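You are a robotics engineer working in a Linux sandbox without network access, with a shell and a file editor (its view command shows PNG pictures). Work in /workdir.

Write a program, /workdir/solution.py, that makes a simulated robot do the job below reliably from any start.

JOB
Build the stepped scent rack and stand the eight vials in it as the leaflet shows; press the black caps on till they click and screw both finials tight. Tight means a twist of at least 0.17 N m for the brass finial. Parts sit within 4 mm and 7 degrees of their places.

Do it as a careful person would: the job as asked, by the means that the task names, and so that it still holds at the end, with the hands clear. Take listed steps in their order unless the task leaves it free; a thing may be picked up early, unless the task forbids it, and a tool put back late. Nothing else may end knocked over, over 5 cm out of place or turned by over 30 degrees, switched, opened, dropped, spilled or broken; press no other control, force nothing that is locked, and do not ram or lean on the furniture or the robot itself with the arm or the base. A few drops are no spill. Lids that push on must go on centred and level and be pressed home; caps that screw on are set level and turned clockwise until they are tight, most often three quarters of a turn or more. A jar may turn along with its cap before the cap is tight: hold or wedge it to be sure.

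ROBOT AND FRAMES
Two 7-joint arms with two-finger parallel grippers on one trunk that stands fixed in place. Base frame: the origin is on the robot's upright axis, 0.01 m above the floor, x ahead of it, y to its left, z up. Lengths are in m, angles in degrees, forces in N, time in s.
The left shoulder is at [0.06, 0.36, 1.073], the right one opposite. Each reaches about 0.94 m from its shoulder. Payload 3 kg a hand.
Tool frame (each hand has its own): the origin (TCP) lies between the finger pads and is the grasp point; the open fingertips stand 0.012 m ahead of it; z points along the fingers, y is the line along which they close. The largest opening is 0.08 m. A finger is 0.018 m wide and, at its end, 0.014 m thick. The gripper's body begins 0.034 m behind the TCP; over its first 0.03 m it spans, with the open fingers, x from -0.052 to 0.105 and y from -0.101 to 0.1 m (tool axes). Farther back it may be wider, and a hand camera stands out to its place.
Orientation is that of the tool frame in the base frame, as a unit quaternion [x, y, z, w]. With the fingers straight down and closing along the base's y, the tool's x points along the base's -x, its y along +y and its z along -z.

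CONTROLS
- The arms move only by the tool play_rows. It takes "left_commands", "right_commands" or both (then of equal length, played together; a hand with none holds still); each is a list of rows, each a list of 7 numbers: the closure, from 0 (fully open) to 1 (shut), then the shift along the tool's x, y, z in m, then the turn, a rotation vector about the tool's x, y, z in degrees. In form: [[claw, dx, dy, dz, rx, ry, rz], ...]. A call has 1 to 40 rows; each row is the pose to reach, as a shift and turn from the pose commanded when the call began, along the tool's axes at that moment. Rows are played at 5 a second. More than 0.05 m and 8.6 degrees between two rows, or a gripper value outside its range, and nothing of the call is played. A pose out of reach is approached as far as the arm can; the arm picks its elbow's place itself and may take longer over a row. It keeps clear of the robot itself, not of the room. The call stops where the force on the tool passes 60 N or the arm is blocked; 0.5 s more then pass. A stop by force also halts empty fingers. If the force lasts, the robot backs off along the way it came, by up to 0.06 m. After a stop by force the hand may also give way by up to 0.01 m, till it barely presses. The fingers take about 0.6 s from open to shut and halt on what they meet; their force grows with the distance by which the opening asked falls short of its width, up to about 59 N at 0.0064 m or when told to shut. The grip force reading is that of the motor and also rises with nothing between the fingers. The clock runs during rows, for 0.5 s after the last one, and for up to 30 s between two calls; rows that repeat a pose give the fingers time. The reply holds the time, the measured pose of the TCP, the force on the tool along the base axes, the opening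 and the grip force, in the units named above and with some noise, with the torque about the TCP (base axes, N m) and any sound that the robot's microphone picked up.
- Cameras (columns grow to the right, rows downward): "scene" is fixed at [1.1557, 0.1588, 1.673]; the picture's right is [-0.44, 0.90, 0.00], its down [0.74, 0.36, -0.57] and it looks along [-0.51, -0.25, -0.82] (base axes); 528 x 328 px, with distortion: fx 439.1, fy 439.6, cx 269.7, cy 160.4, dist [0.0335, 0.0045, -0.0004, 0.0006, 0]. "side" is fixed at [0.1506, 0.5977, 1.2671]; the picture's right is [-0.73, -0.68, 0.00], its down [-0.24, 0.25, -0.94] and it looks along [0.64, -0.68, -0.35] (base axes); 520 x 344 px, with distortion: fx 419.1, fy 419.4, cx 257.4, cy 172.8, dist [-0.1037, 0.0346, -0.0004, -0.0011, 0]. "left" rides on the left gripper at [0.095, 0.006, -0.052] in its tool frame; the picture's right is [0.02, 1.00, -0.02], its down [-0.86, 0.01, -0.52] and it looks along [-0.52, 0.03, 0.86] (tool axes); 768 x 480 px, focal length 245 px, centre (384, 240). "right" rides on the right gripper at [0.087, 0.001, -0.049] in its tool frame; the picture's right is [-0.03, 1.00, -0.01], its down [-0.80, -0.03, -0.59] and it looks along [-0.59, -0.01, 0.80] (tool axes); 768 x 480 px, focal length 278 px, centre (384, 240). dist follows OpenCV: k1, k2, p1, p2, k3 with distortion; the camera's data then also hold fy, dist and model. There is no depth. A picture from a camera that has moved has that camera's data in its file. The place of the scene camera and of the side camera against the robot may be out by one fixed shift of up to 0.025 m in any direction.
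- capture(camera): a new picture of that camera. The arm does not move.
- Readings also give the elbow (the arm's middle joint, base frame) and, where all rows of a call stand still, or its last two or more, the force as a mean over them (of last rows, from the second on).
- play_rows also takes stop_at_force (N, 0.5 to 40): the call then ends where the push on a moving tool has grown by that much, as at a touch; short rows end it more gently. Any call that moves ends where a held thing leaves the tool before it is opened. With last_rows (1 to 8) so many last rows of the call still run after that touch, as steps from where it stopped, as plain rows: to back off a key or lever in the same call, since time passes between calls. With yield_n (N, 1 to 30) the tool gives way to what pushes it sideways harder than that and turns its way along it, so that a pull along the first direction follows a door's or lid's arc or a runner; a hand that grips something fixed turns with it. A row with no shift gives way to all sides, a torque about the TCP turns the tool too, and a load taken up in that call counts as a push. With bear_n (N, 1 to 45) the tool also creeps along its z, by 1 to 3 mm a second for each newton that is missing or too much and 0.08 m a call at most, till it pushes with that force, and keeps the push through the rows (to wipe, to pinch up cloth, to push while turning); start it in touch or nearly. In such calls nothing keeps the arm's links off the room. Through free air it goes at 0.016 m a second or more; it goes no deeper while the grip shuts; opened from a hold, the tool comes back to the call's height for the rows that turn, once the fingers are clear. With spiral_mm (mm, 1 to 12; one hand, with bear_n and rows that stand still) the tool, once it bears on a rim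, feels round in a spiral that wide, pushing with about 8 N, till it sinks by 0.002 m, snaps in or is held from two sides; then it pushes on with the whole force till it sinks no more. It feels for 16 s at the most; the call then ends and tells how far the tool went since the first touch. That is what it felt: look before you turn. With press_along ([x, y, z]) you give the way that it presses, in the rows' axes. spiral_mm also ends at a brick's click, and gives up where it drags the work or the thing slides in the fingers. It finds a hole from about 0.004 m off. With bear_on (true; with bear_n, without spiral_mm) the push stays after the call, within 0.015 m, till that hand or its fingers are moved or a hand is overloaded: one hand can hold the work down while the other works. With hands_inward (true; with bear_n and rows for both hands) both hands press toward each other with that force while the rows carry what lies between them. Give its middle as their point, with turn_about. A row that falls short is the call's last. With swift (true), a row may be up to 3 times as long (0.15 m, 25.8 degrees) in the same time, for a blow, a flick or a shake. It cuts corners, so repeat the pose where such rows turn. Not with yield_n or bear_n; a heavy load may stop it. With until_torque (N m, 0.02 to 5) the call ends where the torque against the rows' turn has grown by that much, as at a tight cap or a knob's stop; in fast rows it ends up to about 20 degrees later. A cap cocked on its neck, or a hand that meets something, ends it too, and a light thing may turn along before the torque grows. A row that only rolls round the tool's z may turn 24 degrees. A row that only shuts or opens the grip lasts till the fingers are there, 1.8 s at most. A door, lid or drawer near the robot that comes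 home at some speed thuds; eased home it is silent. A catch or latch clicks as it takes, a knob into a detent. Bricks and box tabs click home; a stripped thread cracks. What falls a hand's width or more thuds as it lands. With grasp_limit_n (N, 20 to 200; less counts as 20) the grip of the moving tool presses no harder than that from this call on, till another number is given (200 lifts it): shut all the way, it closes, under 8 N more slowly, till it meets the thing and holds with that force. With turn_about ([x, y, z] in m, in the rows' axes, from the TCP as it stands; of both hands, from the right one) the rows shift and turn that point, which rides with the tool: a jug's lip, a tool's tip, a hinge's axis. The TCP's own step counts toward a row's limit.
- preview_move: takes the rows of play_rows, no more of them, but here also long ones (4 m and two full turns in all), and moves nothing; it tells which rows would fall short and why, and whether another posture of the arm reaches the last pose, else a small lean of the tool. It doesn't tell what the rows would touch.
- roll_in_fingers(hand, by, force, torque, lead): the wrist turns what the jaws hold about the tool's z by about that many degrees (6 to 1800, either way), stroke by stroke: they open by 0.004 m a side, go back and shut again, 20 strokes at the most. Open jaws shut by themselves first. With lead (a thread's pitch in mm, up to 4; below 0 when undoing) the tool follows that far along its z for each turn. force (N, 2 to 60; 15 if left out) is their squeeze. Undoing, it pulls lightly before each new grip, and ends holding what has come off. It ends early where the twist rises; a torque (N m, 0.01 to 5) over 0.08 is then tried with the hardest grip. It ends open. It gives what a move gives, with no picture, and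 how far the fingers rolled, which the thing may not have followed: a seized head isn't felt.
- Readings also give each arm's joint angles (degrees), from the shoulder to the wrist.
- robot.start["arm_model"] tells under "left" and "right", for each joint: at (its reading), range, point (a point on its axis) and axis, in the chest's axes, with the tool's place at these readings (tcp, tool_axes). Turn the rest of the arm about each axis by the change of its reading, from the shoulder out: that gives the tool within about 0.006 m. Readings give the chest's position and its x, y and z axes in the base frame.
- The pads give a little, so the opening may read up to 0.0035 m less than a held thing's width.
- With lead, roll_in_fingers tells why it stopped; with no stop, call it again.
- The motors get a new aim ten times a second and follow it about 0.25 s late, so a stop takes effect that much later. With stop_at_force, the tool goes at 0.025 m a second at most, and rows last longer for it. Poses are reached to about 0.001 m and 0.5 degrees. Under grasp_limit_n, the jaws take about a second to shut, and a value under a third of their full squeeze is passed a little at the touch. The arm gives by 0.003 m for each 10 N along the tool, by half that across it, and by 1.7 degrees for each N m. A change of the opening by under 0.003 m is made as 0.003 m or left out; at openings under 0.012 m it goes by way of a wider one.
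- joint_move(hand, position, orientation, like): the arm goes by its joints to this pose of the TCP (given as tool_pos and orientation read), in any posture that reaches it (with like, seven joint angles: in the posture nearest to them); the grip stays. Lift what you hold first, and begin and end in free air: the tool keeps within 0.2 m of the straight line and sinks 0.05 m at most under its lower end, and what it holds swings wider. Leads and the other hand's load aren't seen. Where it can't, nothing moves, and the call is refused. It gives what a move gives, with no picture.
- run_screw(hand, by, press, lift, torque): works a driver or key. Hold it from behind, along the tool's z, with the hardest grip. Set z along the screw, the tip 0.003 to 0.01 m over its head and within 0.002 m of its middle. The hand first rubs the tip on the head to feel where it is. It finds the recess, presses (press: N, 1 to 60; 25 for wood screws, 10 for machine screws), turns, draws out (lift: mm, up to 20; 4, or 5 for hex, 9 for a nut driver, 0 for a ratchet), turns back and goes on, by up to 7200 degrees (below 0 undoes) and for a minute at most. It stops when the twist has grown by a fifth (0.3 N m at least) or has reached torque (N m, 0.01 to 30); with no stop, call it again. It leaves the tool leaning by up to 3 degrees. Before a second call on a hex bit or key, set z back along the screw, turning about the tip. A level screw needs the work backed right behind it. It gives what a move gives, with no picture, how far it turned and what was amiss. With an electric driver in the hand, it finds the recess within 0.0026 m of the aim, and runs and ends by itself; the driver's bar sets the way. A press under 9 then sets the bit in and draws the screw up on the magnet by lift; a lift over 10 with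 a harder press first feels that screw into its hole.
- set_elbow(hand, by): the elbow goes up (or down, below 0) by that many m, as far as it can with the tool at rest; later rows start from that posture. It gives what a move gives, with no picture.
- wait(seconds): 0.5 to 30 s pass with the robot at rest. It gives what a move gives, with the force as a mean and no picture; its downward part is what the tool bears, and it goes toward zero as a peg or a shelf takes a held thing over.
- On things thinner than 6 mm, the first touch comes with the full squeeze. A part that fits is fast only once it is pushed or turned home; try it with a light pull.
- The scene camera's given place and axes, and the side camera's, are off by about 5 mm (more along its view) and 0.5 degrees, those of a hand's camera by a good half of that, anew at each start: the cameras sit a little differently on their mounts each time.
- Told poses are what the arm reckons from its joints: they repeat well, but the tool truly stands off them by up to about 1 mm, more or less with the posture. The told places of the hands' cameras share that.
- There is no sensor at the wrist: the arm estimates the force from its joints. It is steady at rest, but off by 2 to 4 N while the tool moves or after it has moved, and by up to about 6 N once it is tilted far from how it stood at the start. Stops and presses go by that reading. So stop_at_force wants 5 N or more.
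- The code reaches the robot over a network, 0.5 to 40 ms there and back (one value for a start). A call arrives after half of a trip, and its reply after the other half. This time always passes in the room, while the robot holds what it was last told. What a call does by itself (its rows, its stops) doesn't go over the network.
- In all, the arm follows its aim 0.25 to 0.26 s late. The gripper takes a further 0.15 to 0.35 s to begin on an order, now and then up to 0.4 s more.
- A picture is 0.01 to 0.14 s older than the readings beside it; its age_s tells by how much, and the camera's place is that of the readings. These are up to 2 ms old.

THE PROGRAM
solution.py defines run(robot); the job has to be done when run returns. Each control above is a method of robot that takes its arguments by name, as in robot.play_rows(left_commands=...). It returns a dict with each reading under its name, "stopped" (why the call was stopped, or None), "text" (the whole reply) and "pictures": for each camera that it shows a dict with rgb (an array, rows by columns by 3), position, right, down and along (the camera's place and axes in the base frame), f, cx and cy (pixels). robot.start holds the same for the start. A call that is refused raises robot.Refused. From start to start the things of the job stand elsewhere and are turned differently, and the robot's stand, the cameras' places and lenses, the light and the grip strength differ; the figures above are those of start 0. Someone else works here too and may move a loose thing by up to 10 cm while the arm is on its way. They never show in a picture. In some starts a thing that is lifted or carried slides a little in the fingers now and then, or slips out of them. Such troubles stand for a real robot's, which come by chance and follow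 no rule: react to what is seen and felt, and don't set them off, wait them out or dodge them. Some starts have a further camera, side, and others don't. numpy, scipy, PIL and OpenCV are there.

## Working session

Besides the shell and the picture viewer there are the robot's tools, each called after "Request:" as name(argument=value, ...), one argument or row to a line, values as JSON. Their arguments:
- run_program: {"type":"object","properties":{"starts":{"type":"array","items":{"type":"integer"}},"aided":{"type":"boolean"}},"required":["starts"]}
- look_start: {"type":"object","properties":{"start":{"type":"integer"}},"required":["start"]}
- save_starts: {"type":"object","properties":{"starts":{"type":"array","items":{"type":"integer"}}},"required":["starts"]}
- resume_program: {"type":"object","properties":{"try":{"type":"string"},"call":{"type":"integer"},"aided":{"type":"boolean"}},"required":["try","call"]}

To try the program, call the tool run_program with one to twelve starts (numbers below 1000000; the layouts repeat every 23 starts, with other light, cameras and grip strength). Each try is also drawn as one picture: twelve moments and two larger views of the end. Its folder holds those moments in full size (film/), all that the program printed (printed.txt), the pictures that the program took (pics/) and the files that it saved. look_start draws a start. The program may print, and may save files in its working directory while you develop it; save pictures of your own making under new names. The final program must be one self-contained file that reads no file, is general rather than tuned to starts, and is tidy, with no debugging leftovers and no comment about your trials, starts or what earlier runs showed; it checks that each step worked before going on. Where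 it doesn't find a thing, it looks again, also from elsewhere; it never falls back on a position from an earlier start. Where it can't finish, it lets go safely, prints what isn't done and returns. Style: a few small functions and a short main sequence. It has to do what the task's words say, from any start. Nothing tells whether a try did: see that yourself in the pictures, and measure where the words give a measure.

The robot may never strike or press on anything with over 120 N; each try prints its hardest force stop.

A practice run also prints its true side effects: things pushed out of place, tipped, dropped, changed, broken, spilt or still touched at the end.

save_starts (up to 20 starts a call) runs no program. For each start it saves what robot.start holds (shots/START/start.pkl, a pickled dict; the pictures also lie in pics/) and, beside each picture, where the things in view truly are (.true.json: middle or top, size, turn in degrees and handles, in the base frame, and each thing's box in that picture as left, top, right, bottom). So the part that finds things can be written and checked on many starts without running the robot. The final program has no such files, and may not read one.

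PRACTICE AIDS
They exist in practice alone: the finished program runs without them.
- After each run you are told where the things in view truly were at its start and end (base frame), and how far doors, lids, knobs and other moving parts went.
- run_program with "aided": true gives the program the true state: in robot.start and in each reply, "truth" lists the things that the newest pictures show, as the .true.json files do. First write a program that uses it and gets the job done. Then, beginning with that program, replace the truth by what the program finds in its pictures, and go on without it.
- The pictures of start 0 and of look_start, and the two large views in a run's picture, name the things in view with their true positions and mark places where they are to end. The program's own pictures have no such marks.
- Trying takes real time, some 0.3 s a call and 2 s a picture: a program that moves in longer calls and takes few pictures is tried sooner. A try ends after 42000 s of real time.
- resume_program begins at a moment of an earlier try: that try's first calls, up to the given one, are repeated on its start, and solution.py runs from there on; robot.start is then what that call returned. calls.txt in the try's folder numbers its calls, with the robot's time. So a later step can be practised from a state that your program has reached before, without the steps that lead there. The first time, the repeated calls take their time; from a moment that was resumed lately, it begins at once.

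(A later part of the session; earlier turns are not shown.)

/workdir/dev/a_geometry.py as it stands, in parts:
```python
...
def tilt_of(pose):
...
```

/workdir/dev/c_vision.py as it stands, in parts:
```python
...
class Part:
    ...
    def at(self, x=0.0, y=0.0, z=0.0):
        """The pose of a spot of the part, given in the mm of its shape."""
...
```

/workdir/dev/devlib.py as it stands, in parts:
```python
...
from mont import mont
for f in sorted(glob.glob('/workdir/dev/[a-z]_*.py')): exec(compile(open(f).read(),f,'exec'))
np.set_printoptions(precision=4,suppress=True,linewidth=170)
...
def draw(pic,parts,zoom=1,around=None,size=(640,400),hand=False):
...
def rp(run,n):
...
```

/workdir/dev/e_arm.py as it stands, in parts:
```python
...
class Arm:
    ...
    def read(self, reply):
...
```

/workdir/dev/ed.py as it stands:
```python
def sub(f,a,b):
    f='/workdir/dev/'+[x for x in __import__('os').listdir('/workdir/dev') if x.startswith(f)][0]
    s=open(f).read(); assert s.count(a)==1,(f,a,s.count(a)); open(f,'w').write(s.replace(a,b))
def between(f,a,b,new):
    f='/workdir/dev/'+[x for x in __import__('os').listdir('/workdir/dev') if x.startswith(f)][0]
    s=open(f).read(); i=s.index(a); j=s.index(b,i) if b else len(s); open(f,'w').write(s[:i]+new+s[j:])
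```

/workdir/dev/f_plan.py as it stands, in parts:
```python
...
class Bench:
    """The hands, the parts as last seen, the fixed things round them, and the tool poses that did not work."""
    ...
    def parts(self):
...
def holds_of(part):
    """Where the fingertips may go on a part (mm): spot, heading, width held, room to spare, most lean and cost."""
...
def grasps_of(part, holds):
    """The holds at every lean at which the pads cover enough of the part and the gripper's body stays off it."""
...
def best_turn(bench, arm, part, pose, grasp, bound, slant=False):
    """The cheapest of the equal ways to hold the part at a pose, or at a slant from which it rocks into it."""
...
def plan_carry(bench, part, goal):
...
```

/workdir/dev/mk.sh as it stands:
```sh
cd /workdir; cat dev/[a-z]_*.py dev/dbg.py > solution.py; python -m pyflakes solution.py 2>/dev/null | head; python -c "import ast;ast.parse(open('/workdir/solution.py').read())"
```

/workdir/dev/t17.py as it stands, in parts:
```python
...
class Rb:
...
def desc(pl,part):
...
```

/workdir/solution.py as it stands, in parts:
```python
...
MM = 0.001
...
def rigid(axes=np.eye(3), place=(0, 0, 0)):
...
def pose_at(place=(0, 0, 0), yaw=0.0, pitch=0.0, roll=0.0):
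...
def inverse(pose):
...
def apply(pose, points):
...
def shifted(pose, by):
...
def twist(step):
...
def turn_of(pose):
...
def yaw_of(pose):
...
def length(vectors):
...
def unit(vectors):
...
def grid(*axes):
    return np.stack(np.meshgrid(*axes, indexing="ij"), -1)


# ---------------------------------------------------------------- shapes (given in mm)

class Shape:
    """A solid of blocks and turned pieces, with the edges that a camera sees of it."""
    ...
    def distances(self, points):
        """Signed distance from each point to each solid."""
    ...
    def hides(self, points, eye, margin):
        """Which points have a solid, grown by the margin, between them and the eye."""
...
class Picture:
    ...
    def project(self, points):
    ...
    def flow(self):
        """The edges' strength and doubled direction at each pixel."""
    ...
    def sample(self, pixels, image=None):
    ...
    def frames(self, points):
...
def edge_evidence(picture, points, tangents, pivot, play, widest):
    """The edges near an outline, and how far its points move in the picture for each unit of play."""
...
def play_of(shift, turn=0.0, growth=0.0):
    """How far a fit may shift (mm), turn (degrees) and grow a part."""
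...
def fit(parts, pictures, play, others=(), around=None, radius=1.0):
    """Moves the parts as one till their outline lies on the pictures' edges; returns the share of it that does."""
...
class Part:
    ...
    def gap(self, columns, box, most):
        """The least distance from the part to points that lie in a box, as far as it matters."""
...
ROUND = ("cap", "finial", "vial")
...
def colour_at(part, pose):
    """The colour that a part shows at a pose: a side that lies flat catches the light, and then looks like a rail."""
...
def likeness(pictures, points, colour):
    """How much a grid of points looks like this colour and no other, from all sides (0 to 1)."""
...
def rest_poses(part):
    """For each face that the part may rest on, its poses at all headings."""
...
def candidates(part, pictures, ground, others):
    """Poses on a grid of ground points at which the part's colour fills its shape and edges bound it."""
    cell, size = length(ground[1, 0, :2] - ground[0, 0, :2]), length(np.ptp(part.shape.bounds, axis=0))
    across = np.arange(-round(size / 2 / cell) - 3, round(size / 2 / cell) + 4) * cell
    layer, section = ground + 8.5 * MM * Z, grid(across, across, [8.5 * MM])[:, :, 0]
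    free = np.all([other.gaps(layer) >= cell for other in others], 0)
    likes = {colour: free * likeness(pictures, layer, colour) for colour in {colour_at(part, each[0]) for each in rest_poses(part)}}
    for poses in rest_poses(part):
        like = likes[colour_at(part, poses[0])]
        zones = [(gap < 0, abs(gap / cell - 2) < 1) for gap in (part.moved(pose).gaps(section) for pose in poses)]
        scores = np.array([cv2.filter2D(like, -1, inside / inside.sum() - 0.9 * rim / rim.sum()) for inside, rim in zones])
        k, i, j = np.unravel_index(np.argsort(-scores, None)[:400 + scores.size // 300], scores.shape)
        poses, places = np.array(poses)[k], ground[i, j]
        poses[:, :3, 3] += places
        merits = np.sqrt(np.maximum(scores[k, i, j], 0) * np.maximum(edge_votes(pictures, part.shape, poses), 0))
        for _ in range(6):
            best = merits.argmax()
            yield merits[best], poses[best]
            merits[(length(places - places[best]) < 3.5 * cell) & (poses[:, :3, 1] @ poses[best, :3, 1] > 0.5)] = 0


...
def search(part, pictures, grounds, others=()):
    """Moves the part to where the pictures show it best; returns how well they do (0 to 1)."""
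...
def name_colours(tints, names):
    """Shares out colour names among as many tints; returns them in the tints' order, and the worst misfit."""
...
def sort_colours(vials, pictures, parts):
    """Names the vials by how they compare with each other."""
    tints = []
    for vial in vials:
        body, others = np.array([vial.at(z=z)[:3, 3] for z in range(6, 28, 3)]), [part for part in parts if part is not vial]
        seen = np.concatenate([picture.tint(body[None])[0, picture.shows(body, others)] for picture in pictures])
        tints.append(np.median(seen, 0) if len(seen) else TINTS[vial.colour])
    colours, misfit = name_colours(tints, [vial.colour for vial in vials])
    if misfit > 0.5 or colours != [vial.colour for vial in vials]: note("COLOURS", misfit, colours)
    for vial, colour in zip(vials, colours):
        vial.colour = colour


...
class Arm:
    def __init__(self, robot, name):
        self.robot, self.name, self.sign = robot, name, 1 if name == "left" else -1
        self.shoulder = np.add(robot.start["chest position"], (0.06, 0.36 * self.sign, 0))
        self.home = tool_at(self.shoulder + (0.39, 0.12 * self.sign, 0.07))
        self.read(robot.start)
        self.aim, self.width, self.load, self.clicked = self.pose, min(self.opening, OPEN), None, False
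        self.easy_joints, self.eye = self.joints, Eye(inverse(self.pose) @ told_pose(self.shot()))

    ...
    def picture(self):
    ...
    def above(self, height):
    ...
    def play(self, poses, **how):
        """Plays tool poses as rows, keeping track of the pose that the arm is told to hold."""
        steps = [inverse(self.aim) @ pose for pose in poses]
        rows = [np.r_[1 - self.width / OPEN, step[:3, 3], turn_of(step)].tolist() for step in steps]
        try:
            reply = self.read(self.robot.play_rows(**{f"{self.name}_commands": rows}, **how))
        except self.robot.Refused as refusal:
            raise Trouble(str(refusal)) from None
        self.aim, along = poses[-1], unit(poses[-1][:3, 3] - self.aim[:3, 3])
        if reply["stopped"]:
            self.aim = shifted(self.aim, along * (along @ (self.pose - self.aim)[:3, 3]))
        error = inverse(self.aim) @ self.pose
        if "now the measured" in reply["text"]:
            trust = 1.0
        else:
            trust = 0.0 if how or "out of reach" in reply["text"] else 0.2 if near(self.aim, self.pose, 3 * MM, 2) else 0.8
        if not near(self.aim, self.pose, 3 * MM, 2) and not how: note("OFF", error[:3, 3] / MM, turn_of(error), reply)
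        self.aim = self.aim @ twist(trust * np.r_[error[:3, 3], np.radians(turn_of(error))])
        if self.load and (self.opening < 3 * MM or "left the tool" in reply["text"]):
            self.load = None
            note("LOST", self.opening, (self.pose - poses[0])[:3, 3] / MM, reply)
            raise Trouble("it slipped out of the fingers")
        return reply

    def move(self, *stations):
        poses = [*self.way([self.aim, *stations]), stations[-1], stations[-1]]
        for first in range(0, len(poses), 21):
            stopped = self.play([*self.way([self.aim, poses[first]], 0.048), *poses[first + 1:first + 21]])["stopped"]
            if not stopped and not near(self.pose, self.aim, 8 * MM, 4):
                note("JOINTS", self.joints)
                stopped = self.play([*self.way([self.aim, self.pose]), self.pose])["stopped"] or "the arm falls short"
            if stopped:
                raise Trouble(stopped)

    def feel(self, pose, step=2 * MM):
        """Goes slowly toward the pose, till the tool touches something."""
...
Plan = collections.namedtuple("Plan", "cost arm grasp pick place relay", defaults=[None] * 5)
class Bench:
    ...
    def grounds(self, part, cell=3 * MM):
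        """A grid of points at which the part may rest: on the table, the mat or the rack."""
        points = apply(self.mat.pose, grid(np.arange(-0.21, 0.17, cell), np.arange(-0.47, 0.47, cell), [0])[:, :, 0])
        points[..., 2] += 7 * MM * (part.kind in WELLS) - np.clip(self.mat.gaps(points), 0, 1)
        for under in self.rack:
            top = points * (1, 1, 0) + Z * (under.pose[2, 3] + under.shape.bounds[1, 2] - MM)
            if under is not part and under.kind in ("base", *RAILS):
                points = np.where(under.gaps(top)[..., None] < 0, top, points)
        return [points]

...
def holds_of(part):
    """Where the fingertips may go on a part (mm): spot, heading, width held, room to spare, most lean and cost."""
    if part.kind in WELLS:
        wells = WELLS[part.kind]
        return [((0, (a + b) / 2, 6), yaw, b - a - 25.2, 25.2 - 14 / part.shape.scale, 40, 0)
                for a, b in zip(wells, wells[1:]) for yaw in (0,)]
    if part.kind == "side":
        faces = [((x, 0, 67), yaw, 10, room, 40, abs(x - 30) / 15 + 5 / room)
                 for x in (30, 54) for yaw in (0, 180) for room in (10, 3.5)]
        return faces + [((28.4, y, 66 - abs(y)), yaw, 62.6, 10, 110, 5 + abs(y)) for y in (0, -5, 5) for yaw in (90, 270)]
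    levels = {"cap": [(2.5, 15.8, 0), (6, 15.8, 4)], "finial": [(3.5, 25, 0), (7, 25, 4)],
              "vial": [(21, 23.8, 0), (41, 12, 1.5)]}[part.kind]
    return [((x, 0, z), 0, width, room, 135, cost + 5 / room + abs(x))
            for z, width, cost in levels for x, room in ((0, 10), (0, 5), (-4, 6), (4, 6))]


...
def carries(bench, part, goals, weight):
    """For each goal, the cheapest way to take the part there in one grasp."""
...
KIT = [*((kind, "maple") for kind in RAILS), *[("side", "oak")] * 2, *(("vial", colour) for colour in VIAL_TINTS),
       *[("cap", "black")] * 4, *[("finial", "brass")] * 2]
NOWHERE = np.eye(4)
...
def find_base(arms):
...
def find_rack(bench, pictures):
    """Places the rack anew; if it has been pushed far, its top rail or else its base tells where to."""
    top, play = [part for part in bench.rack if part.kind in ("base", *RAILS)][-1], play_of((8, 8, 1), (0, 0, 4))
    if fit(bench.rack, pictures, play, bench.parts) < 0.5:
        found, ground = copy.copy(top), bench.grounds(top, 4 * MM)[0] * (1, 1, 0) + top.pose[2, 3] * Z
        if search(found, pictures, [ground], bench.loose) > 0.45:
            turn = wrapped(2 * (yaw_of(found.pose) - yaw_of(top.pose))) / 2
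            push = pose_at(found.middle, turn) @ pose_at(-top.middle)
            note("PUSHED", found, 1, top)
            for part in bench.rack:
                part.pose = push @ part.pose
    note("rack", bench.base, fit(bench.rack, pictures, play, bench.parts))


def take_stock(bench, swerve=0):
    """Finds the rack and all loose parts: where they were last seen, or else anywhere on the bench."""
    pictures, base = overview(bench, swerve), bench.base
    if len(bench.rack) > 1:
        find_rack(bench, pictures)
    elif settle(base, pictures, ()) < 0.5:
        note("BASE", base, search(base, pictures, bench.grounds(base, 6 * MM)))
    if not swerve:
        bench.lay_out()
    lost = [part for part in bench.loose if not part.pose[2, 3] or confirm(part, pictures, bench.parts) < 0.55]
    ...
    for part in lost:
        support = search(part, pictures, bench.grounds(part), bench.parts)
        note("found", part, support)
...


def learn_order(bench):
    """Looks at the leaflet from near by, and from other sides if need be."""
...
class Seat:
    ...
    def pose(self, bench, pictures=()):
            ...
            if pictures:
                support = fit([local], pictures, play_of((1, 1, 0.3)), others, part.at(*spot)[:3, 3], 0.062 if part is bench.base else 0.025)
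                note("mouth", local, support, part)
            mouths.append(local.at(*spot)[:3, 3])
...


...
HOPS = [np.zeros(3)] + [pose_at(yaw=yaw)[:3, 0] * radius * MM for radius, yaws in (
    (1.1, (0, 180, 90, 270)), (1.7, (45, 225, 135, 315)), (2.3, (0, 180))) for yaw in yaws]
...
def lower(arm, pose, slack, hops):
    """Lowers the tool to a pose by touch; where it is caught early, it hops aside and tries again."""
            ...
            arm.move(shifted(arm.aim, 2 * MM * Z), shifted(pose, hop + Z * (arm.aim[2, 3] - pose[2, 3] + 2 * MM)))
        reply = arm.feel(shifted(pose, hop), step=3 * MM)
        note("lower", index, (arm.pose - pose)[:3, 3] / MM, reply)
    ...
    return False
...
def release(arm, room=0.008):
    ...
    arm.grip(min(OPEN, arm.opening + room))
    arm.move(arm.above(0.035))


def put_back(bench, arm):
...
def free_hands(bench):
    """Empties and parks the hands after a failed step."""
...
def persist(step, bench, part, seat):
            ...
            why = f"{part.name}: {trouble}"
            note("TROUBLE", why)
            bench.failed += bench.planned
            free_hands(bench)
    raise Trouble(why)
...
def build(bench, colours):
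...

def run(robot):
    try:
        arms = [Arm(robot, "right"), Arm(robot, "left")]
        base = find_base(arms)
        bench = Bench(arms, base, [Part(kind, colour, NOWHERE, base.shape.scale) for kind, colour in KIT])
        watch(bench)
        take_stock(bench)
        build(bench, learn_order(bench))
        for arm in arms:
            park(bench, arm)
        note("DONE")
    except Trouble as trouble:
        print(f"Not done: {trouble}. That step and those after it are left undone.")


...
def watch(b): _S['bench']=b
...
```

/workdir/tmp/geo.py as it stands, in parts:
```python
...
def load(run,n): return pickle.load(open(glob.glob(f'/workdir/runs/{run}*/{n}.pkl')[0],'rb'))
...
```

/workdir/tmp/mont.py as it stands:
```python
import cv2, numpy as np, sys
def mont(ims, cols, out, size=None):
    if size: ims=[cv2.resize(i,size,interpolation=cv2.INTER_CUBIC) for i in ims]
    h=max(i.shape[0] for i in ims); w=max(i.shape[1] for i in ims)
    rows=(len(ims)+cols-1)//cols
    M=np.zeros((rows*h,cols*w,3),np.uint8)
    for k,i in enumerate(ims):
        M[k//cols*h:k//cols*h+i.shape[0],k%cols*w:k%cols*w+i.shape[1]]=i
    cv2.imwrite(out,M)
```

```bash
cd /workdir; python dev/log.py 033 | cut -c1-900; cat > dev/t31.py <<'EOF'
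exec(open('/workdir/dev/devlib.py').read())
def note(*a): pass
ims=[]
for run,c in (('033_start1',(0.788, -0.036, 0.838)),('033_start15',(0.721, 0.022, 0.881)),('033_start20',(0.663, -0.078, 0.846))):
    ims.append(np.vstack([draw(rp(run,n),[],1.6,c,(400,300)) for n in (22,23)]))
cv2.imwrite('/workdir/tmp/v.png',np.hstack(ims))
EOF
python dev/t31.py
```

```text
### 033_start1 lf0.41|S39/14 DROPPED@53/16() TROUBLE@53/16(oak side: it slipped) found(oak side 0.74 [787.6 -36.9 838.6] yaw -63.2 tilt 90) found(purple vial 0.66 [780.5 26.8 834.] yaw 75.3 tilt 90) TROUBLE@81/26(oak side: no hand can get at it) TROUBLE@108/36(oak side: no hand can get at it) OFF@126/41([3.2 -0. 1.8] [-0.3 0. 0.2]) TROUBLE@135/46(oak side: no hand can get at it) TROUBLE@161/56(oak side: no hand can get at it)
Not done: oak side: no hand can get at it. That step and those after it are left undone.

### 033_start15 found(brass finial 0.59 [605.5 -293.4 848.3] yaw 74.4 tilt 0) lf0.5|S39/14 DROPPED@53/16() TROUBLE@53/16(oak side: it slipped) found(oak side 0.27 [599.1 -479.2 887.8] yaw 89.5 tilt 2) found(purple vial 0.00 [688.2 15.7 848.3] yaw -96.0 tilt 106) COLOURS@81/26(0.8267342736767173 ['red', 'orange', 'yellow', 'green', 'teal', 'blue', 'pink', 'purple']) set(0.22 d[-1.1 -1.8 2.2] r[-0.5 0.9 -0.1]) sought@88/28(0.47 d[232.1 96.8 -61.7] r[-53.2 58.2 -41.7]) TROUBLE@88/28(oak side: it is not seen) OFF@105/33([2.5 -2.2 0.6] [-0.1 0.3 0.1]) found(oak side 0.33 [586.3 -500. 892.8] yaw 90.0 tilt 15) found(purple vial 0.00 [684.2 29.9 860.9] yaw -0.0 tilt 0) COLOURS@114/38(0.6954499377555843 ['red', 'orange', 'yellow', 'green', 'teal', 'blue', 'purple', 'pink']) set(0.24 d[3.6 -9.4 -4.5] r[2.7 1. -1.7]) sought@122/40(0.53 d[256.6 120.6 -53.3] r[-55.7 65.1 -44.2]) TROUBLE@122/40(oak si
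Not done: oak side: no hand can get at it. That step and those after it are left undone.

### 033_start2 lf0.34|S39/14 DROPPED@53/16() TROUBLE@53/16(oak side: it slipped) found(oak side 0.69 [695.9 -116.8 854.6] yaw 175.7 tilt 76) found(oak side 0.70 [720.5 -165.6 860.9] yaw 177.2 tilt 62) right 15[w62/72 -94/44>86/18]|S107/31 right 19[w62/72 -95/51>86/25] right 16[w62/72 -94/49>86/18] DONE@134/38()

### 033_start20 lf0.49|S39/14 HEARD@52/16(heard: thud) DROPPED@53/16() TROUBLE@53/16(oak side: it slipped) found(maple two well rail 0.54 [563. -544.4 844.] yaw -2.2 tilt 1) found(oak side 0.75 [663.2 -77.6 846.4] yaw 106.7 tilt 90) TROUBLE@81/26(oak side: no hand can get at it) TROUBLE@108/36(oak side: no hand can get at it) found(maple two well rail 0.53 [562.8 -544.3 844.3] yaw -2.2 tilt 0) TROUBLE@135/46(oak side: no hand can get at it) OFF@152/51([0.8 -1.6 -3.4] [0.4 0.1 0.2]) TROUBLE@161/56(oak side: no hand can get at it)
Not done: oak side: no hand can get at it. That step and those after it are left undone.
```

View /workdir/tmp/v.png

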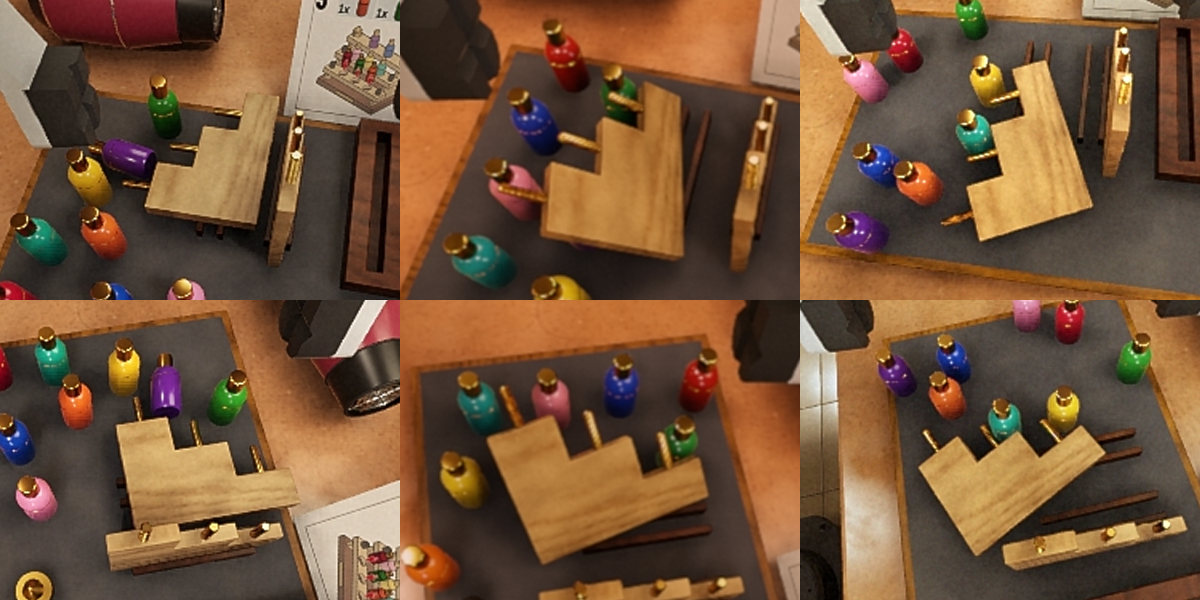

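```bash
cd /workdir && cat > dev/t35.py <<'EOF'
exec(open('/workdir/dev/t17.py').read().split('for s in map')[0])
for run in ('033_start1','033_start20','032_start12'):
    p=rp(run,50); rb=Rb(1); B=Bench([Arm(rb,'right'),Arm(rb,'left')],p.parts[0],p.parts[1:]); b=B.base
    other,part=sorted([q for q in B.loose if q.kind=='side'],key=lambda q:tilt_of(q.pose))
    if run=='032_start12': part.pose=pickle.load(open(f'/workdir/tmp/flat_{run}.pkl','rb'))[0]
    for mode in (0,1):
        if mode: other.pose=b.at(0,-90,6)
        picks=sorted((round(best_turn(B,a,part,part.pose,g,99)[0]),a.name,round(180-tilt_of(g.pose)),g.cost) for g in grasps_of(part,holds_of(part)) for a in B.arms if best_turn(B,a,part,part.pose,g,99)[0]<1e5)
        out=''; keep=part.pose
        for j in range(4):
            try: pl=plan_carry(B,part,B.base.at(0,90,6))
            except Trouble: out+=' FAIL'; break
            out+=' '+desc(pl,part)+'t%.0f'%tilt_of(pl.place); part.pose=pl.place
            if not pl.relay: break
        print(run,mode,picks[:3],out); part.pose=keep
EOF
python dev/t35.py
```

```text
033_start1 0 [(110, 'left', 90, 5), (113, 'left', 90, 10), (118, 'right', 110, 10)]  FAIL
033_start1 1 [(18, 'right', 110, 10), (20, 'right', 90, 10), (109, 'right', 90, 5)]  R* 120[w71 85/0>175/0]t90 L* 61[w71 175/50>-95/40]t0 R 1[w20 -5/6>-5/6]t0
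033_start20 0 [(1041, 'left', 90, 10), (1043, 'right', 90, 10), (1236, 'right', 90, 10)]  FAIL
033_start20 1 [(1041, 'left', 90, 10), (1041, 'right', 90, 10), (1043, 'right', 90, 10)]  FAIL
032_start12 0 [(1377, 'left', 90, 5), (1516, 'right', 65, 10), (1518, 'left', 65, 10)]  FAIL
032_start12 1 [(1377, 'left', 90, 5), (1377, 'right', 90, 5), (1516, 'right', 65, 10)]  FAIL
```

```bash
cd /workdir && python - <<'EOF'
exec(open('dev/ed.py').read())
sub('f_','''[((0, (a + b) / 2, 6), yaw, b - a - 25.2, 25.2 - 14 / part.shape.scale, 40, 0)
                for a, b in zip(wells, wells[1:]) for yaw in (0,)]''','''[((0, (a + b) / 2, 6), 0, b - a - 25.2, 25.2 - 14 / part.shape.scale, 40, 0)
                for a, b in zip(wells, wells[1:])]''')
between('g_','def run(robot):',None,'''def run(robot):
    arms = [Arm(robot, "right"), Arm(robot, "left")]
    loose = [Part(kind, colour, NOWHERE, 1.0) for kind, colour in KIT]
    try:
        bench = Bench(arms, find_base(arms), loose)
        watch(bench)
        take_stock(bench)
        build(bench, learn_order(bench))
        free_hands(bench)
        note("DONE")
        print("Done: the rack is built and the vials stand in it.")
    except Trouble as trouble:
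        print(f"Not done: {trouble}. Not fitted: {', '.join(part.name for part in loose)}.")
''')
sub('g_','''            note("TROUBLE", why)
''','''            note("TROUBLE", why)
            print(why)
''')
sub('g_','''            arm.move(arm.above(0.035))
            return arm
''','''            print(f"{part.name}: tight at {max(held, *twists[-3:]):.2f} N m")
            arm.move(arm.above(0.035))
            return arm
''')
EOF
cat > dev/final.py <<'EOF'
import glob,re
s=''.join(open(f).read() for f in sorted(glob.glob('/workdir/dev/[a-z]_*.py')))
for a,b in [('note("BASE", base, search(base, pictures, bench.grounds(base, 6 * MM)))','search(base, pictures, bench.grounds(base, 6 * MM))'),
            ('note("rack", bench.base, fit(bench.rack, pictures, play, bench.parts))','fit(bench.rack, pictures, play, bench.parts)'),
            ('support = search(part, pictures, bench.grounds(part), bench.parts)','search(part, pictures, bench.grounds(part), bench.parts)'),
            ('support = fit([local]','fit([local]'),('reply = arm.feel(','arm.feel('),
            ('colours, misfit = name_colours(tints, [vial','colours, _ = name_colours(tints, [vial')]:
    assert s.count(a)==1,a; s=s.replace(a,b)
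s=''.join(l for l in s.splitlines(True) if not re.match(r'\s*(if .*: )?note\(|\s*watch\(|\s*before=',l)).rstrip()+'\n'
assert 'note' not in s
open('/workdir/solution.py','w').write(s)
EOF
python dev/final.py; python -m pyflakes solution.py; wc solution.py; awk 'length>120{print NR": "$0}' solution.py; grep -n "\bnear\b" solution.py | grep -v "near(" | cut -c1-110
```

```text
 1390  8833 68459 solution.py
351:         for shape, pose in [(self.hand, self.tool), *((part.shape, part.pose) for part in (*others, self.load) if part)]:
552:         votes, count = votes + (seen * (flow[..., 0] * (v * v - u * u) - flow[..., 1] * 2 * u * v)).mean(1), count + seen.mean(1)
575:     likes = {colour: free * likeness(pictures, layer, colour) for colour in {colour_at(part, each[0]) for each in rest_poses(part)}}
579:         scores = np.array([cv2.filter2D(like, -1, inside / inside.sum() - 0.9 * rim / rim.sum()) for inside, rim in zones])
608:     return support * (likeness(pictures, apply(part.pose, part.shape.skin)[None], colour_at(part, part.pose)).mean() > 0.07)
638:         body, others = np.array([vial.at(z=z)[:3, 3] for z in range(6, 28, 3)]), [part for part in parts if part is not vial]
677:         self.pose, self.force, self.twist = rigid(Rotation.from_quat(turn).as_matrix(), place), np.array(force), moment[2]
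730:             trust = 0.0 if how or "out of reach" in reply["text"] else 0.2 if near(self.aim, self.pose, 3 * MM, 2) else 0.8
763:             self.read(self.robot.joint_move(hand=self.name, position=place, orientation=turn, like=list(self.easy_joints)))
805:         return np.array([thing.gap(points, box, most) for thing in (self.mat, self.leaflet, *self.parts) if thing is not but])
819:         fingers, body = self.gaps(points[hand[:, 2] > -0.03], part, 4 * MM), self.gaps(points[hand[:, 2] <= -0.03], part, 9 * MM)
822:         return (np.maximum(1 - fingers / (4 * MM), 0) ** 4 * 12 + np.maximum(1 - body / (9 * MM), 0) ** 4 * 40).sum() + 4 * repeats
834:         return faces + [((28.4, y, 66 - abs(y)), yaw, 62.6, 10, 110, 5 + abs(y)) for y in (0, -5, 5) for yaw in (90, 270)]
894:                 second, place = best_turn(bench, arm, part, goal, grasp, bound, slant) if bound > 0 else (math.inf, None)
918:     inland = [shifted(pose, 0.05 * X) for pose in lying if part.kind in ROUND]  # what can roll is best kept from the table's edge
922:         for plan, spot in sorted(zip(carries(bench, part, spots, 1) if spots else [], spots), key=lambda each: each[0].cost):
973:     grounds = [grid(np.arange(0.4, 1.1, 0.008), np.arange(-0.7, 0.7, 0.008), [z])[:, :, 0] for z in np.arange(0.75, 0.92, 0.02)]
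989:     felt, pictures = apply(bench.mat.pose, grid(np.linspace(-0.13, -0.08, 8), np.linspace(-0.16, 0.32, 40), [0])[:, :, 0]), []
994:         arm.eye.grey = np.log(12 + np.median(np.concatenate([p.sample(p.project(felt))[p.frames(felt)] for p in own]), 0))
1110:                 fit([local], pictures, play_of((1, 1, 0.3)), others, part.at(*spot)[:3, 3], 0.062 if part is bench.base else 0.025)
1113:         return pose_at(np.mean(mouths, 0) - self.depth * Z, math.degrees(math.atan2(-x, y)) if y else yaw_of(bench.base.pose))
1206:     return lower(arm, shifted(tool, -3 * MM * Z), 3 * MM + min(proud + 4 * MM, (proud + depth) / 2 or 1), HOPS if depth else HOPS[:1])
1283:     """One stroke of screwing, bearing down so that the rack stays; returns the steps turned and the twist held at the end."""
285:        for x, inner, outer, near, far in ((9, 0, 14, -6, 12), (10.5, 4, 19, -12, -6),
287:            shape.solid((-x, s * (gap + inner), near), (x, s * (gap + outer), far))
356:            near = clear & (aside < length(high - low) / 2 + MM)
357:            clear[near] = ~shape.hides(local[near], local_eye, 0.7 * MM)
375:    """The edges near an outline, and how far its points move in the picture for each unit of play."""
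412:            near = np.flatnonzero(length(points - pivot[:3, 3]) < radius)
413:            near = near[::1 + (starts > 1) * (len(near) * len(pictures) // 600)]
414:            if len(near) > 11:
415:                evidence.append(edge_evidence(picture, points[near], tangents[near], pivot, play, widest))
496:        near = ((local > low - most) & (local < high + most)).all(-1)
497:        gaps = np.full(near.shape, most)
498:        gaps[near] = self.shape.distances(local[near]).min(1, initial=most)
508:        near = ((local > lows - most) & (local < highs + most)).all(1).any(0)
509:        return min(most, self.shape.distances(local.T[near]).min()) if near.any() else most
816:        """The cost of how near the hand comes to other things when it holds the part at that pose."""
1032:    """Looks at the leaflet from near by, and from other sides if need be."""
1055:    """Parks the other hand and takes this one by the lowest clear way to a pose, or as near above it as 
python3.13: No module named pyflakes
```

```bash
cd /workdir && cp -r dev tmp/dev_before_tidy && python - <<'EOF'
exec(open('dev/ed.py').read())
sub('b_','inner, outer, near, far in (','inner, outer, back, end in (')
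sub('b_','inner), near), (x, s * (gap + outer), far))','inner), back), (x, s * (gap + outer), end))')
sub('c_','''        for shape, pose in [(self.hand, self.tool), *((part.shape, part.pose) for part in (*others, self.load) if part)]:
''','''        solids = [(part.shape, part.pose) for part in (*others, self.load) if part]
        for shape, pose in [(self.hand, self.tool), *solids]:
''')
sub('c_','''            near = clear & (aside < length(high - low) / 2 + MM)
            clear[near] = ~shape.hides(local[near], local_eye, 0.7 * MM)
''','''            close = clear & (aside < length(high - low) / 2 + MM)
            clear[close] = ~shape.hides(local[close], local_eye, 0.7 * MM)
''')
sub('c_','''            near = np.flatnonzero(length(points - pivot[:3, 3]) < radius)
            near = near[::1 + (starts > 1) * (len(near) * len(pictures) // 600)]
            if len(near) > 11:
                evidence.append(edge_evidence(picture, points[near], tangents[near], pivot, play, widest))
''','''            used = np.flatnonzero(length(points - pivot[:3, 3]) < radius)
            used = used[::1 + (starts > 1) * (len(used) * len(pictures) // 600)]
            if len(used) > 11:
                evidence.append(edge_evidence(picture, points[used], tangents[used], pivot, play, widest))
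''')
sub('c_','''        near = ((local > low - most) & (local < high + most)).all(-1)
        gaps = np.full(near.shape, most)
        gaps[near] = self.shape.distances(local[near]).min(1, initial=most)
''','''        close = ((local > low - most) & (local < high + most)).all(-1)
        gaps = np.full(close.shape, most)
        gaps[close] = self.shape.distances(local[close]).min(1, initial=most)
''')
sub('c_','''        near = ((local > lows - most) & (local < highs + most)).all(1).any(0)
        return min(most, self.shape.distances(local.T[near]).min()) if near.any() else most
''','''        close = ((local > lows - most) & (local < highs + most)).all(1).any(0)
        return min(most, self.shape.distances(local.T[close]).min()) if close.any() else most
''')
sub('d_','''        votes, count = votes + (seen * (flow[..., 0] * (v * v - u * u) - flow[..., 1] * 2 * u * v)).mean(1), count + seen.mean(1)
''','''        votes += (seen * (flow[..., 0] * (v * v - u * u) - flow[..., 1] * 2 * u * v)).mean(1)
        count += seen.mean(1)
''')
sub('d_','''    likes = {colour: free * likeness(pictures, layer, colour) for colour in {colour_at(part, each[0]) for each in rest_poses(part)}}
''','''    colours = {colour_at(part, poses[0]) for poses in rest_poses(part)}
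    likes = {colour: free * likeness(pictures, layer, colour) for colour in colours}
''')
sub('d_','inside / inside.sum() - 0.9 * rim / rim.sum()) for inside, rim in zones])','core / core.sum() - 0.9 * rim / rim.sum()) for core, rim in zones])')
sub('d_','''    return support * (likeness(pictures, apply(part.pose, part.shape.skin)[None], colour_at(part, part.pose)).mean() > 0.07)
''','''    like = likeness(pictures, apply(part.pose, part.shape.skin)[None], colour_at(part, part.pose))
    return support * (like.mean() > 0.07)
''')
sub('d_','''        body, others = np.array([vial.at(z=z)[:3, 3] for z in range(6, 28, 3)]), [part for part in parts if part is not vial]
''','''        body = np.array([vial.at(z=z)[:3, 3] for z in range(6, 28, 3)])
        others = [part for part in parts if part is not vial]
''')
sub('e_','''        self.pose, self.force, self.twist = rigid(Rotation.from_quat(turn).as_matrix(), place), np.array(force), moment[2]
''','''        self.pose = rigid(Rotation.from_quat(turn).as_matrix(), place)
        self.force, self.twist = np.array(force), moment[2]
''')
between('e_','        self.aim, along = poses[-1]','        if self.load and (self.opening','''        self.track_aim(poses[-1], reply, plain=not how)
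''')
sub('e_','''    def move(self, *stations):
''','''    def track_aim(self, goal, reply, plain):
        """Keeps track of the pose that the arm is told to hold after rows toward a goal."""
        self.aim, along = goal, unit(goal[:3, 3] - self.aim[:3, 3])
        if reply["stopped"]:
            self.aim = shifted(self.aim, along * (along @ (self.pose - self.aim)[:3, 3]))
        error, trust = inverse(self.aim) @ self.pose, 0.0
        if "now the measured" in reply["text"]:
            trust = 1.0
        elif plain and "out of reach" not in reply["text"]:
            trust = 0.2 if near(self.aim, self.pose, 3 * MM, 2) else 0.8
        if not near(self.aim, self.pose, 3 * MM, 2) and plain: note("OFF", error[:3, 3] / MM, turn_of(error), reply)
        self.aim = self.aim @ twist(trust * np.r_[error[:3, 3], np.radians(turn_of(error))])

    def move(self, *stations):
''')
sub('e_','"""Plays tool poses as rows, keeping track of the pose that the arm is told to hold."""','"""Plays tool poses as rows, and checks that the load is still held."""')
sub('e_','''            self.read(self.robot.joint_move(hand=self.name, position=place, orientation=turn, like=list(self.easy_joints)))
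''','''            self.read(self.robot.joint_move(hand=self.name, position=place, orientation=turn, like=self.easy_joints))
''')
sub('e_','self.easy_joints, self.eye = self.joints,','self.easy_joints, self.eye = list(self.joints),')
sub('f_','''        return np.array([thing.gap(points, box, most) for thing in (self.mat, self.leaflet, *self.parts) if thing is not but])
''','''        things = self.mat, self.leaflet, *self.parts
        return np.array([thing.gap(points, box, most) for thing in things if thing is not but])
''')
sub('f_','''        fingers, body = self.gaps(points[hand[:, 2] > -0.03], part, 4 * MM), self.gaps(points[hand[:, 2] <= -0.03], part, 9 * MM)
        fingers[0] = self.mat.gaps(points[hand[:, 2] > -0.01] + 2 * MM * Z).min()
''','''        fingers = self.gaps(points[hand[:, 2] > -0.03], part, 4 * MM) / (4 * MM)
        fingers[0] = self.mat.gaps(points[hand[:, 2] > -0.01] + 2 * MM * Z).min() / (4 * MM)
        body = self.gaps(points[hand[:, 2] <= -0.03], part, 9 * MM) / (9 * MM)
''')
sub('f_','1 - fingers / (4 * MM), 0) ** 4 * 12 + np.maximum(1 - body / (9 * MM), 0)','1 - fingers, 0) ** 4 * 12 + np.maximum(1 - body, 0)')
sub('f_','''        return faces + [((28.4, y, 66 - abs(y)), yaw, 62.6, 10, 110, 5 + abs(y)) for y in (0, -5, 5) for yaw in (90, 270)]
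''','''        edges = [((28.4, y, 66 - abs(y)), yaw, 62.6, 10, 110, 5 + abs(y)) for y in (0, -5, 5) for yaw in (90, 270)]
        return faces + edges
''')
sub('f_','''    inland = [shifted(pose, 0.05 * X) for pose in lying if part.kind in ROUND]  # what can roll is best kept from the table's edge
''','''    inland = [shifted(pose, 0.05 * X) for pose in lying if part.kind in ROUND]  # what rolls is kept from the edge
''')
sub('f_','''        for plan, spot in sorted(zip(carries(bench, part, spots, 1) if spots else [], spots), key=lambda each: each[0].cost):
''','''        plans = carries(bench, part, spots, 1) if spots else []
        for plan, spot in sorted(zip(plans, spots), key=lambda each: each[0].cost):
''')
sub('g_','''    grounds = [grid(np.arange(0.4, 1.1, 0.008), np.arange(-0.7, 0.7, 0.008), [z])[:, :, 0] for z in np.arange(0.75, 0.92, 0.02)]
''','''    grounds = [plane(np.arange(0.4, 1.1, 0.008), np.arange(-0.7, 0.7, 0.008), z) for z in np.arange(0.75, 0.92, 0.02)]
''')
sub('g_','''    felt, pictures = apply(bench.mat.pose, grid(np.linspace(-0.13, -0.08, 8), np.linspace(-0.16, 0.32, 40), [0])[:, :, 0]), []
''','''    felt, pictures = apply(bench.mat.pose, plane(np.linspace(-0.13, -0.08, 8), np.linspace(-0.16, 0.32, 40))), []
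''')
sub('f_','grid(np.arange(-0.21, 0.17, cell), np.arange(-0.47, 0.47, cell), [0])[:, :, 0])','plane(np.arange(-0.21, 0.17, cell), np.arange(-0.47, 0.47, cell)))')
sub('d_','grid(across, across, [8.5 * MM])[:, :, 0]','plane(across, across, 8.5 * MM)')
sub('a_','''    return np.stack(np.meshgrid(*axes, indexing="ij"), -1)
''','''    return np.stack(np.meshgrid(*axes, indexing="ij"), -1)


def plane(xs, ys, height=0.0):
    return grid(xs, ys, [height])[:, :, 0]
''')
sub('g_','''        arm.eye.grey = np.log(12 + np.median(np.concatenate([p.sample(p.project(felt))[p.frames(felt)] for p in own]), 0))
''','''        greys = [picture.sample(picture.project(felt))[picture.frames(felt)] for picture in own]
        arm.eye.grey = np.log(12 + np.median(np.concatenate(greys), 0))
''')
sub('g_','''                support = fit([local], pictures, play_of((1, 1, 0.3)), others, part.at(*spot)[:3, 3], 0.062 if part is bench.base else 0.025)
''','''                radius = 0.062 if part is bench.base else 0.025
                support = fit([local], pictures, play_of((1, 1, 0.3)), others, part.at(*spot)[:3, 3], radius)
''')
sub('g_','''        return pose_at(np.mean(mouths, 0) - self.depth * Z, math.degrees(math.atan2(-x, y)) if y else yaw_of(bench.base.pose))
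''','''        yaw = math.degrees(math.atan2(-x, y)) if y else yaw_of(bench.base.pose)
        return pose_at(np.mean(mouths, 0) - self.depth * Z, yaw)
''')
sub('g_','''    return lower(arm, shifted(tool, -3 * MM * Z), 3 * MM + min(proud + 4 * MM, (proud + depth) / 2 or 1), HOPS if depth else HOPS[:1])
''','''    slack = min(proud + 4 * MM, (proud + depth) / 2) if depth else 4 * MM
    return lower(arm, shifted(tool, -3 * MM * Z), 3 * MM + slack, HOPS if depth else HOPS[:1])
''')
sub('g_','"""One stroke of screwing, bearing down so that the rack stays; returns the steps turned and the twist held at the end."""','"""One stroke, bearing down so that the rack stays; returns the steps turned and the twist held at the end."""')
EOF
python dev/final.py; wc solution.py; awk 'length>120{print NR": "$0}' solution.py; cat > dev/lint.py <<'EOF'
import ast,builtins,symtable,collections
s=open('/workdir/solution.py').read(); t=ast.parse(s); ns={}; exec(s,ns)
for f in ast.walk(t):
    if isinstance(f,ast.FunctionDef):
        st={n.id for n in ast.walk(f) if isinstance(n,ast.Name) and isinstance(n.ctx,ast.Store)}|{a.arg for n in ast.walk(f) if isinstance(n,ast.arguments) for a in n.args+[x for x in (n.vararg,n.kwarg) if x]}|{n.name for n in ast.walk(f) if isinstance(n,ast.FunctionDef) and n is not f}
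        ld={n.id for n in ast.walk(f) if isinstance(n,ast.Name) and isinstance(n.ctx,ast.Load)}
        if st-ld-{'_'}: print('unused',f.name,st-ld-{'_'})
        if ld-st-set(ns)-set(dir(builtins)) and f.name!='misses': print('undefined',f.name,ld-st-set(ns)-set(dir(builtins)))
        if st&set(ns): print('shadow',f.name,st&set(ns))
        if f.end_lineno-f.lineno>20: print('long',f.name)
used=collections.Counter([n.id for n in ast.walk(t) if isinstance(n,ast.Name) and isinstance(n.ctx,ast.Load)]+[n.attr for n in ast.walk(t) if isinstance(n,ast.Attribute)])
print('never used',[k for k in list(ns)+[f.name for f in ast.walk(t) if isinstance(f,ast.FunctionDef)] if not used[k] and not k.startswith('__')])
EOF
python dev/lint.py
```

```text
 1412  8888 68930 solution.py
911:                 second, place = best_turn(bench, arm, part, goal, grasp, bound, slant) if bound > 0 else (math.inf, None)
shadow carries {'pick'}
undefined persist {'trouble'}
undefined run {'trouble'}
shadow __init__ {'mount'}
undefined play {'refusal'}
never used ['run', 'run']
```

```bash
cd /workdir && python - <<'EOF'
exec(open('dev/ed.py').read())
between('f_','            first, pick = best_turn(','    return plans','''            first, turn = best_turn(bench, arm, part, part.pose, grasp, min(40, max(plan.cost for plan in plans)))
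            for index, goal in enumerate(goals):
                bound = (min(60, plans[index].cost) - first - grasp.cost) / weight
                if bound > 0:
                    second, place = best_turn(bench, arm, part, goal, grasp, bound, slant)
                    if second < bound:
                        plans[index] = Plan(first + grasp.cost + weight * second, arm, grasp, turn, goal @ place)
''')
EOF
python dev/final.py; python dev/lint.py; awk 'length>120' solution.py; grep -n "#" solution.py | cut -c1-150; timeout 300 python dev/t17.py 1 | cut -c1-400; sed -n '/^# -* the job/,$p' solution.py | tail -62; cp solution.py tmp/final_v1.py
```

```text
undefined persist {'trouble'}
undefined run {'trouble'}
shadow __init__ {'mount'}
undefined play {'refusal'}
never used ['run', 'run']
29:# ---------------------------------------------------------------- poses (4 x 4)
102:# ---------------------------------------------------------------- shapes (given in mm)
110:        self.creases = np.zeros((0, 4, 3))  # point, tangent and the normals of both faces
111:        self.flanks = np.zeros((0, 6))  # point on the axis, radius and the profile's slope
218:SPAN = 90.0  # from the middle of the rack to a side
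220:STEPS = ((-40.0, 27.5), (0.0, 55.7), (40.0, 84.0))  # place of the pin and height of the step, front to back
229:    shape.creases = shape.creases[shape.creases[:, 0, 0] < 71 * shape.size]  # the back edge merges with the leaflet's
259:    return shape.solid((90, -900, -9), (600, -260, 85)).solid((160, 160, -9), (600, 900, 90))  # room for other things
300:# ---------------------------------------------------------------- pictures
517:# ---------------------------------------------------------------- finding things
525:SURE = 0.62  # share of an outline that lies on edges when a part is well seen
626:    if 0 < support < SURE and part.kind != "base":  # it may lean on something
668:# ---------------------------------------------------------------- arms
671:TOUCH = 6.0  # N
781:# ---------------------------------------------------------------- planning
783:STROKE_STEP = 7.5  # degrees
936:    inland = [shifted(pose, 0.05 * X) for pose in lying if part.kind in ROUND]  # what rolls is kept from the edge
979:# ---------------------------------------------------------------- looking
1149:# ---------------------------------------------------------------- handling
1153:PROUD = {"cap": 2 * MM, "finial": 6.4 * MM}  # how far above its seat a part rests before it is fastened
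1154:PRESS = 53.0  # N, the most that a cap is pressed with
1155:TIGHT, FIRM = 0.19, 0.3  # N m; the twist is read with noise, so low readings count only as a mean of three
1340:# ---------------------------------------------------------------- the job
1  sid: r r thr: r r cap: r r r R 8[w22 0/6>25/6] two: r fin: r S(r 26 137/0 0s) r S(r 26 152/0 0s) via: r r r r r r r r 45s
            raise Trouble("it does not click")


def tighten(bench, part, seat):
    check_seated(bench, screw_tight(bench, part), part, seat, -0.5 * MM)


def persist(step, bench, part, seat):
    """Does a step; where it fails, frees the hands, looks over the whole bench and tries another way."""
    for swerve in (0, 12, -12, 20, -6):
        try:
            if swerve:
                take_stock(bench, swerve)
            return step(bench, part, seat)
        except Trouble as trouble:
            why = f"{part.name}: {trouble}"
            print(why)
            bench.failed += bench.planned
            free_hands(bench)
    raise Trouble(why)


def mount(bench, kind, seat, colour=None):
    """Fits the handiest loose part of that kind into the seat."""
    choice = [part for part in bench.loose if part.kind == kind and colour in (None, part.colour)]
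    part = min(choice, key=lambda part: carries(bench, part, [seat.pose(bench)], 2)[0].cost)
    for arm in bench.arms:
        arm.clicked = False
    persist(press_on if kind == "cap" else put_in, bench, part, seat)
    bench.loose.remove(part)
    bench.rack.append(part)
    if kind == "finial":
        persist(tighten, bench, part, seat)
    part.pose = seat.pose(bench)
    return part


def build(bench, colours):
    sides = [mount(bench, "side", Seat(BASE_TOP - SLOT_FLOOR, (bench.base, (0, y, BASE_TOP)))) for y in (-SPAN, SPAN)]
    pins = [[(side, (x, 0, top + PIN)) for side in sides] for x, top in STEPS]
    rails = [mount(bench, RAILS[step], Seat(PIN, *pins[step])) for step in (0, 1)]
    for pin in pins[0] + pins[1]:
        mount(bench, "cap", Seat(PIN - RAIL_TOP, pin))
    rails.append(mount(bench, RAILS[2], Seat(PIN, *pins[2])))
    for pin in pins[2]:
        mount(bench, "finial", Seat(PIN - RAIL_TOP, pin))
    wells = [(rail, (0, y, RAIL_TOP)) for rail in rails for y in WELLS[rail.kind]]
    for well, colour in sorted(zip(wells, colours), key=lambda each: -rails.index(each[0][0])):
        mount(bench, "vial", Seat(RAIL_TOP - WELL_FLOOR, well), colour)


def run(robot):
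    arms = [Arm(robot, "right"), Arm(robot, "left")]
    loose = [Part(kind, colour, NOWHERE, 1.0) for kind, colour in KIT]
    try:
        bench = Bench(arms, find_base(arms), loose)
        take_stock(bench)
        build(bench, learn_order(bench))
        free_hands(bench)
        print("Done: the rack is built and the vials stand in it.")
    except Trouble as trouble:
        print(f"Not done: {trouble}. Not fitted: {', '.join(part.name for part in loose)}.")
```

```bash
cd /workdir && python - <<'EOF'
exec(open('dev/ed.py').read())
sub('d_','''    for vial, colour in zip(vials, colours):
        vial.colour = colour
''','''    poses = {colour: vial.pose for vial, colour in zip(vials, colours)}
    for vial in vials:
        vial.pose = poses[vial.colour]
''')
sub('d_','"""Names the vials by how they compare with each other."""','"""Tells the vials apart by how their colours compare with each other."""')
EOF
python dev/final.py; python dev/lint.py | wc -l; cp solution.py tmp/final_v1.py
```

```text
5
```

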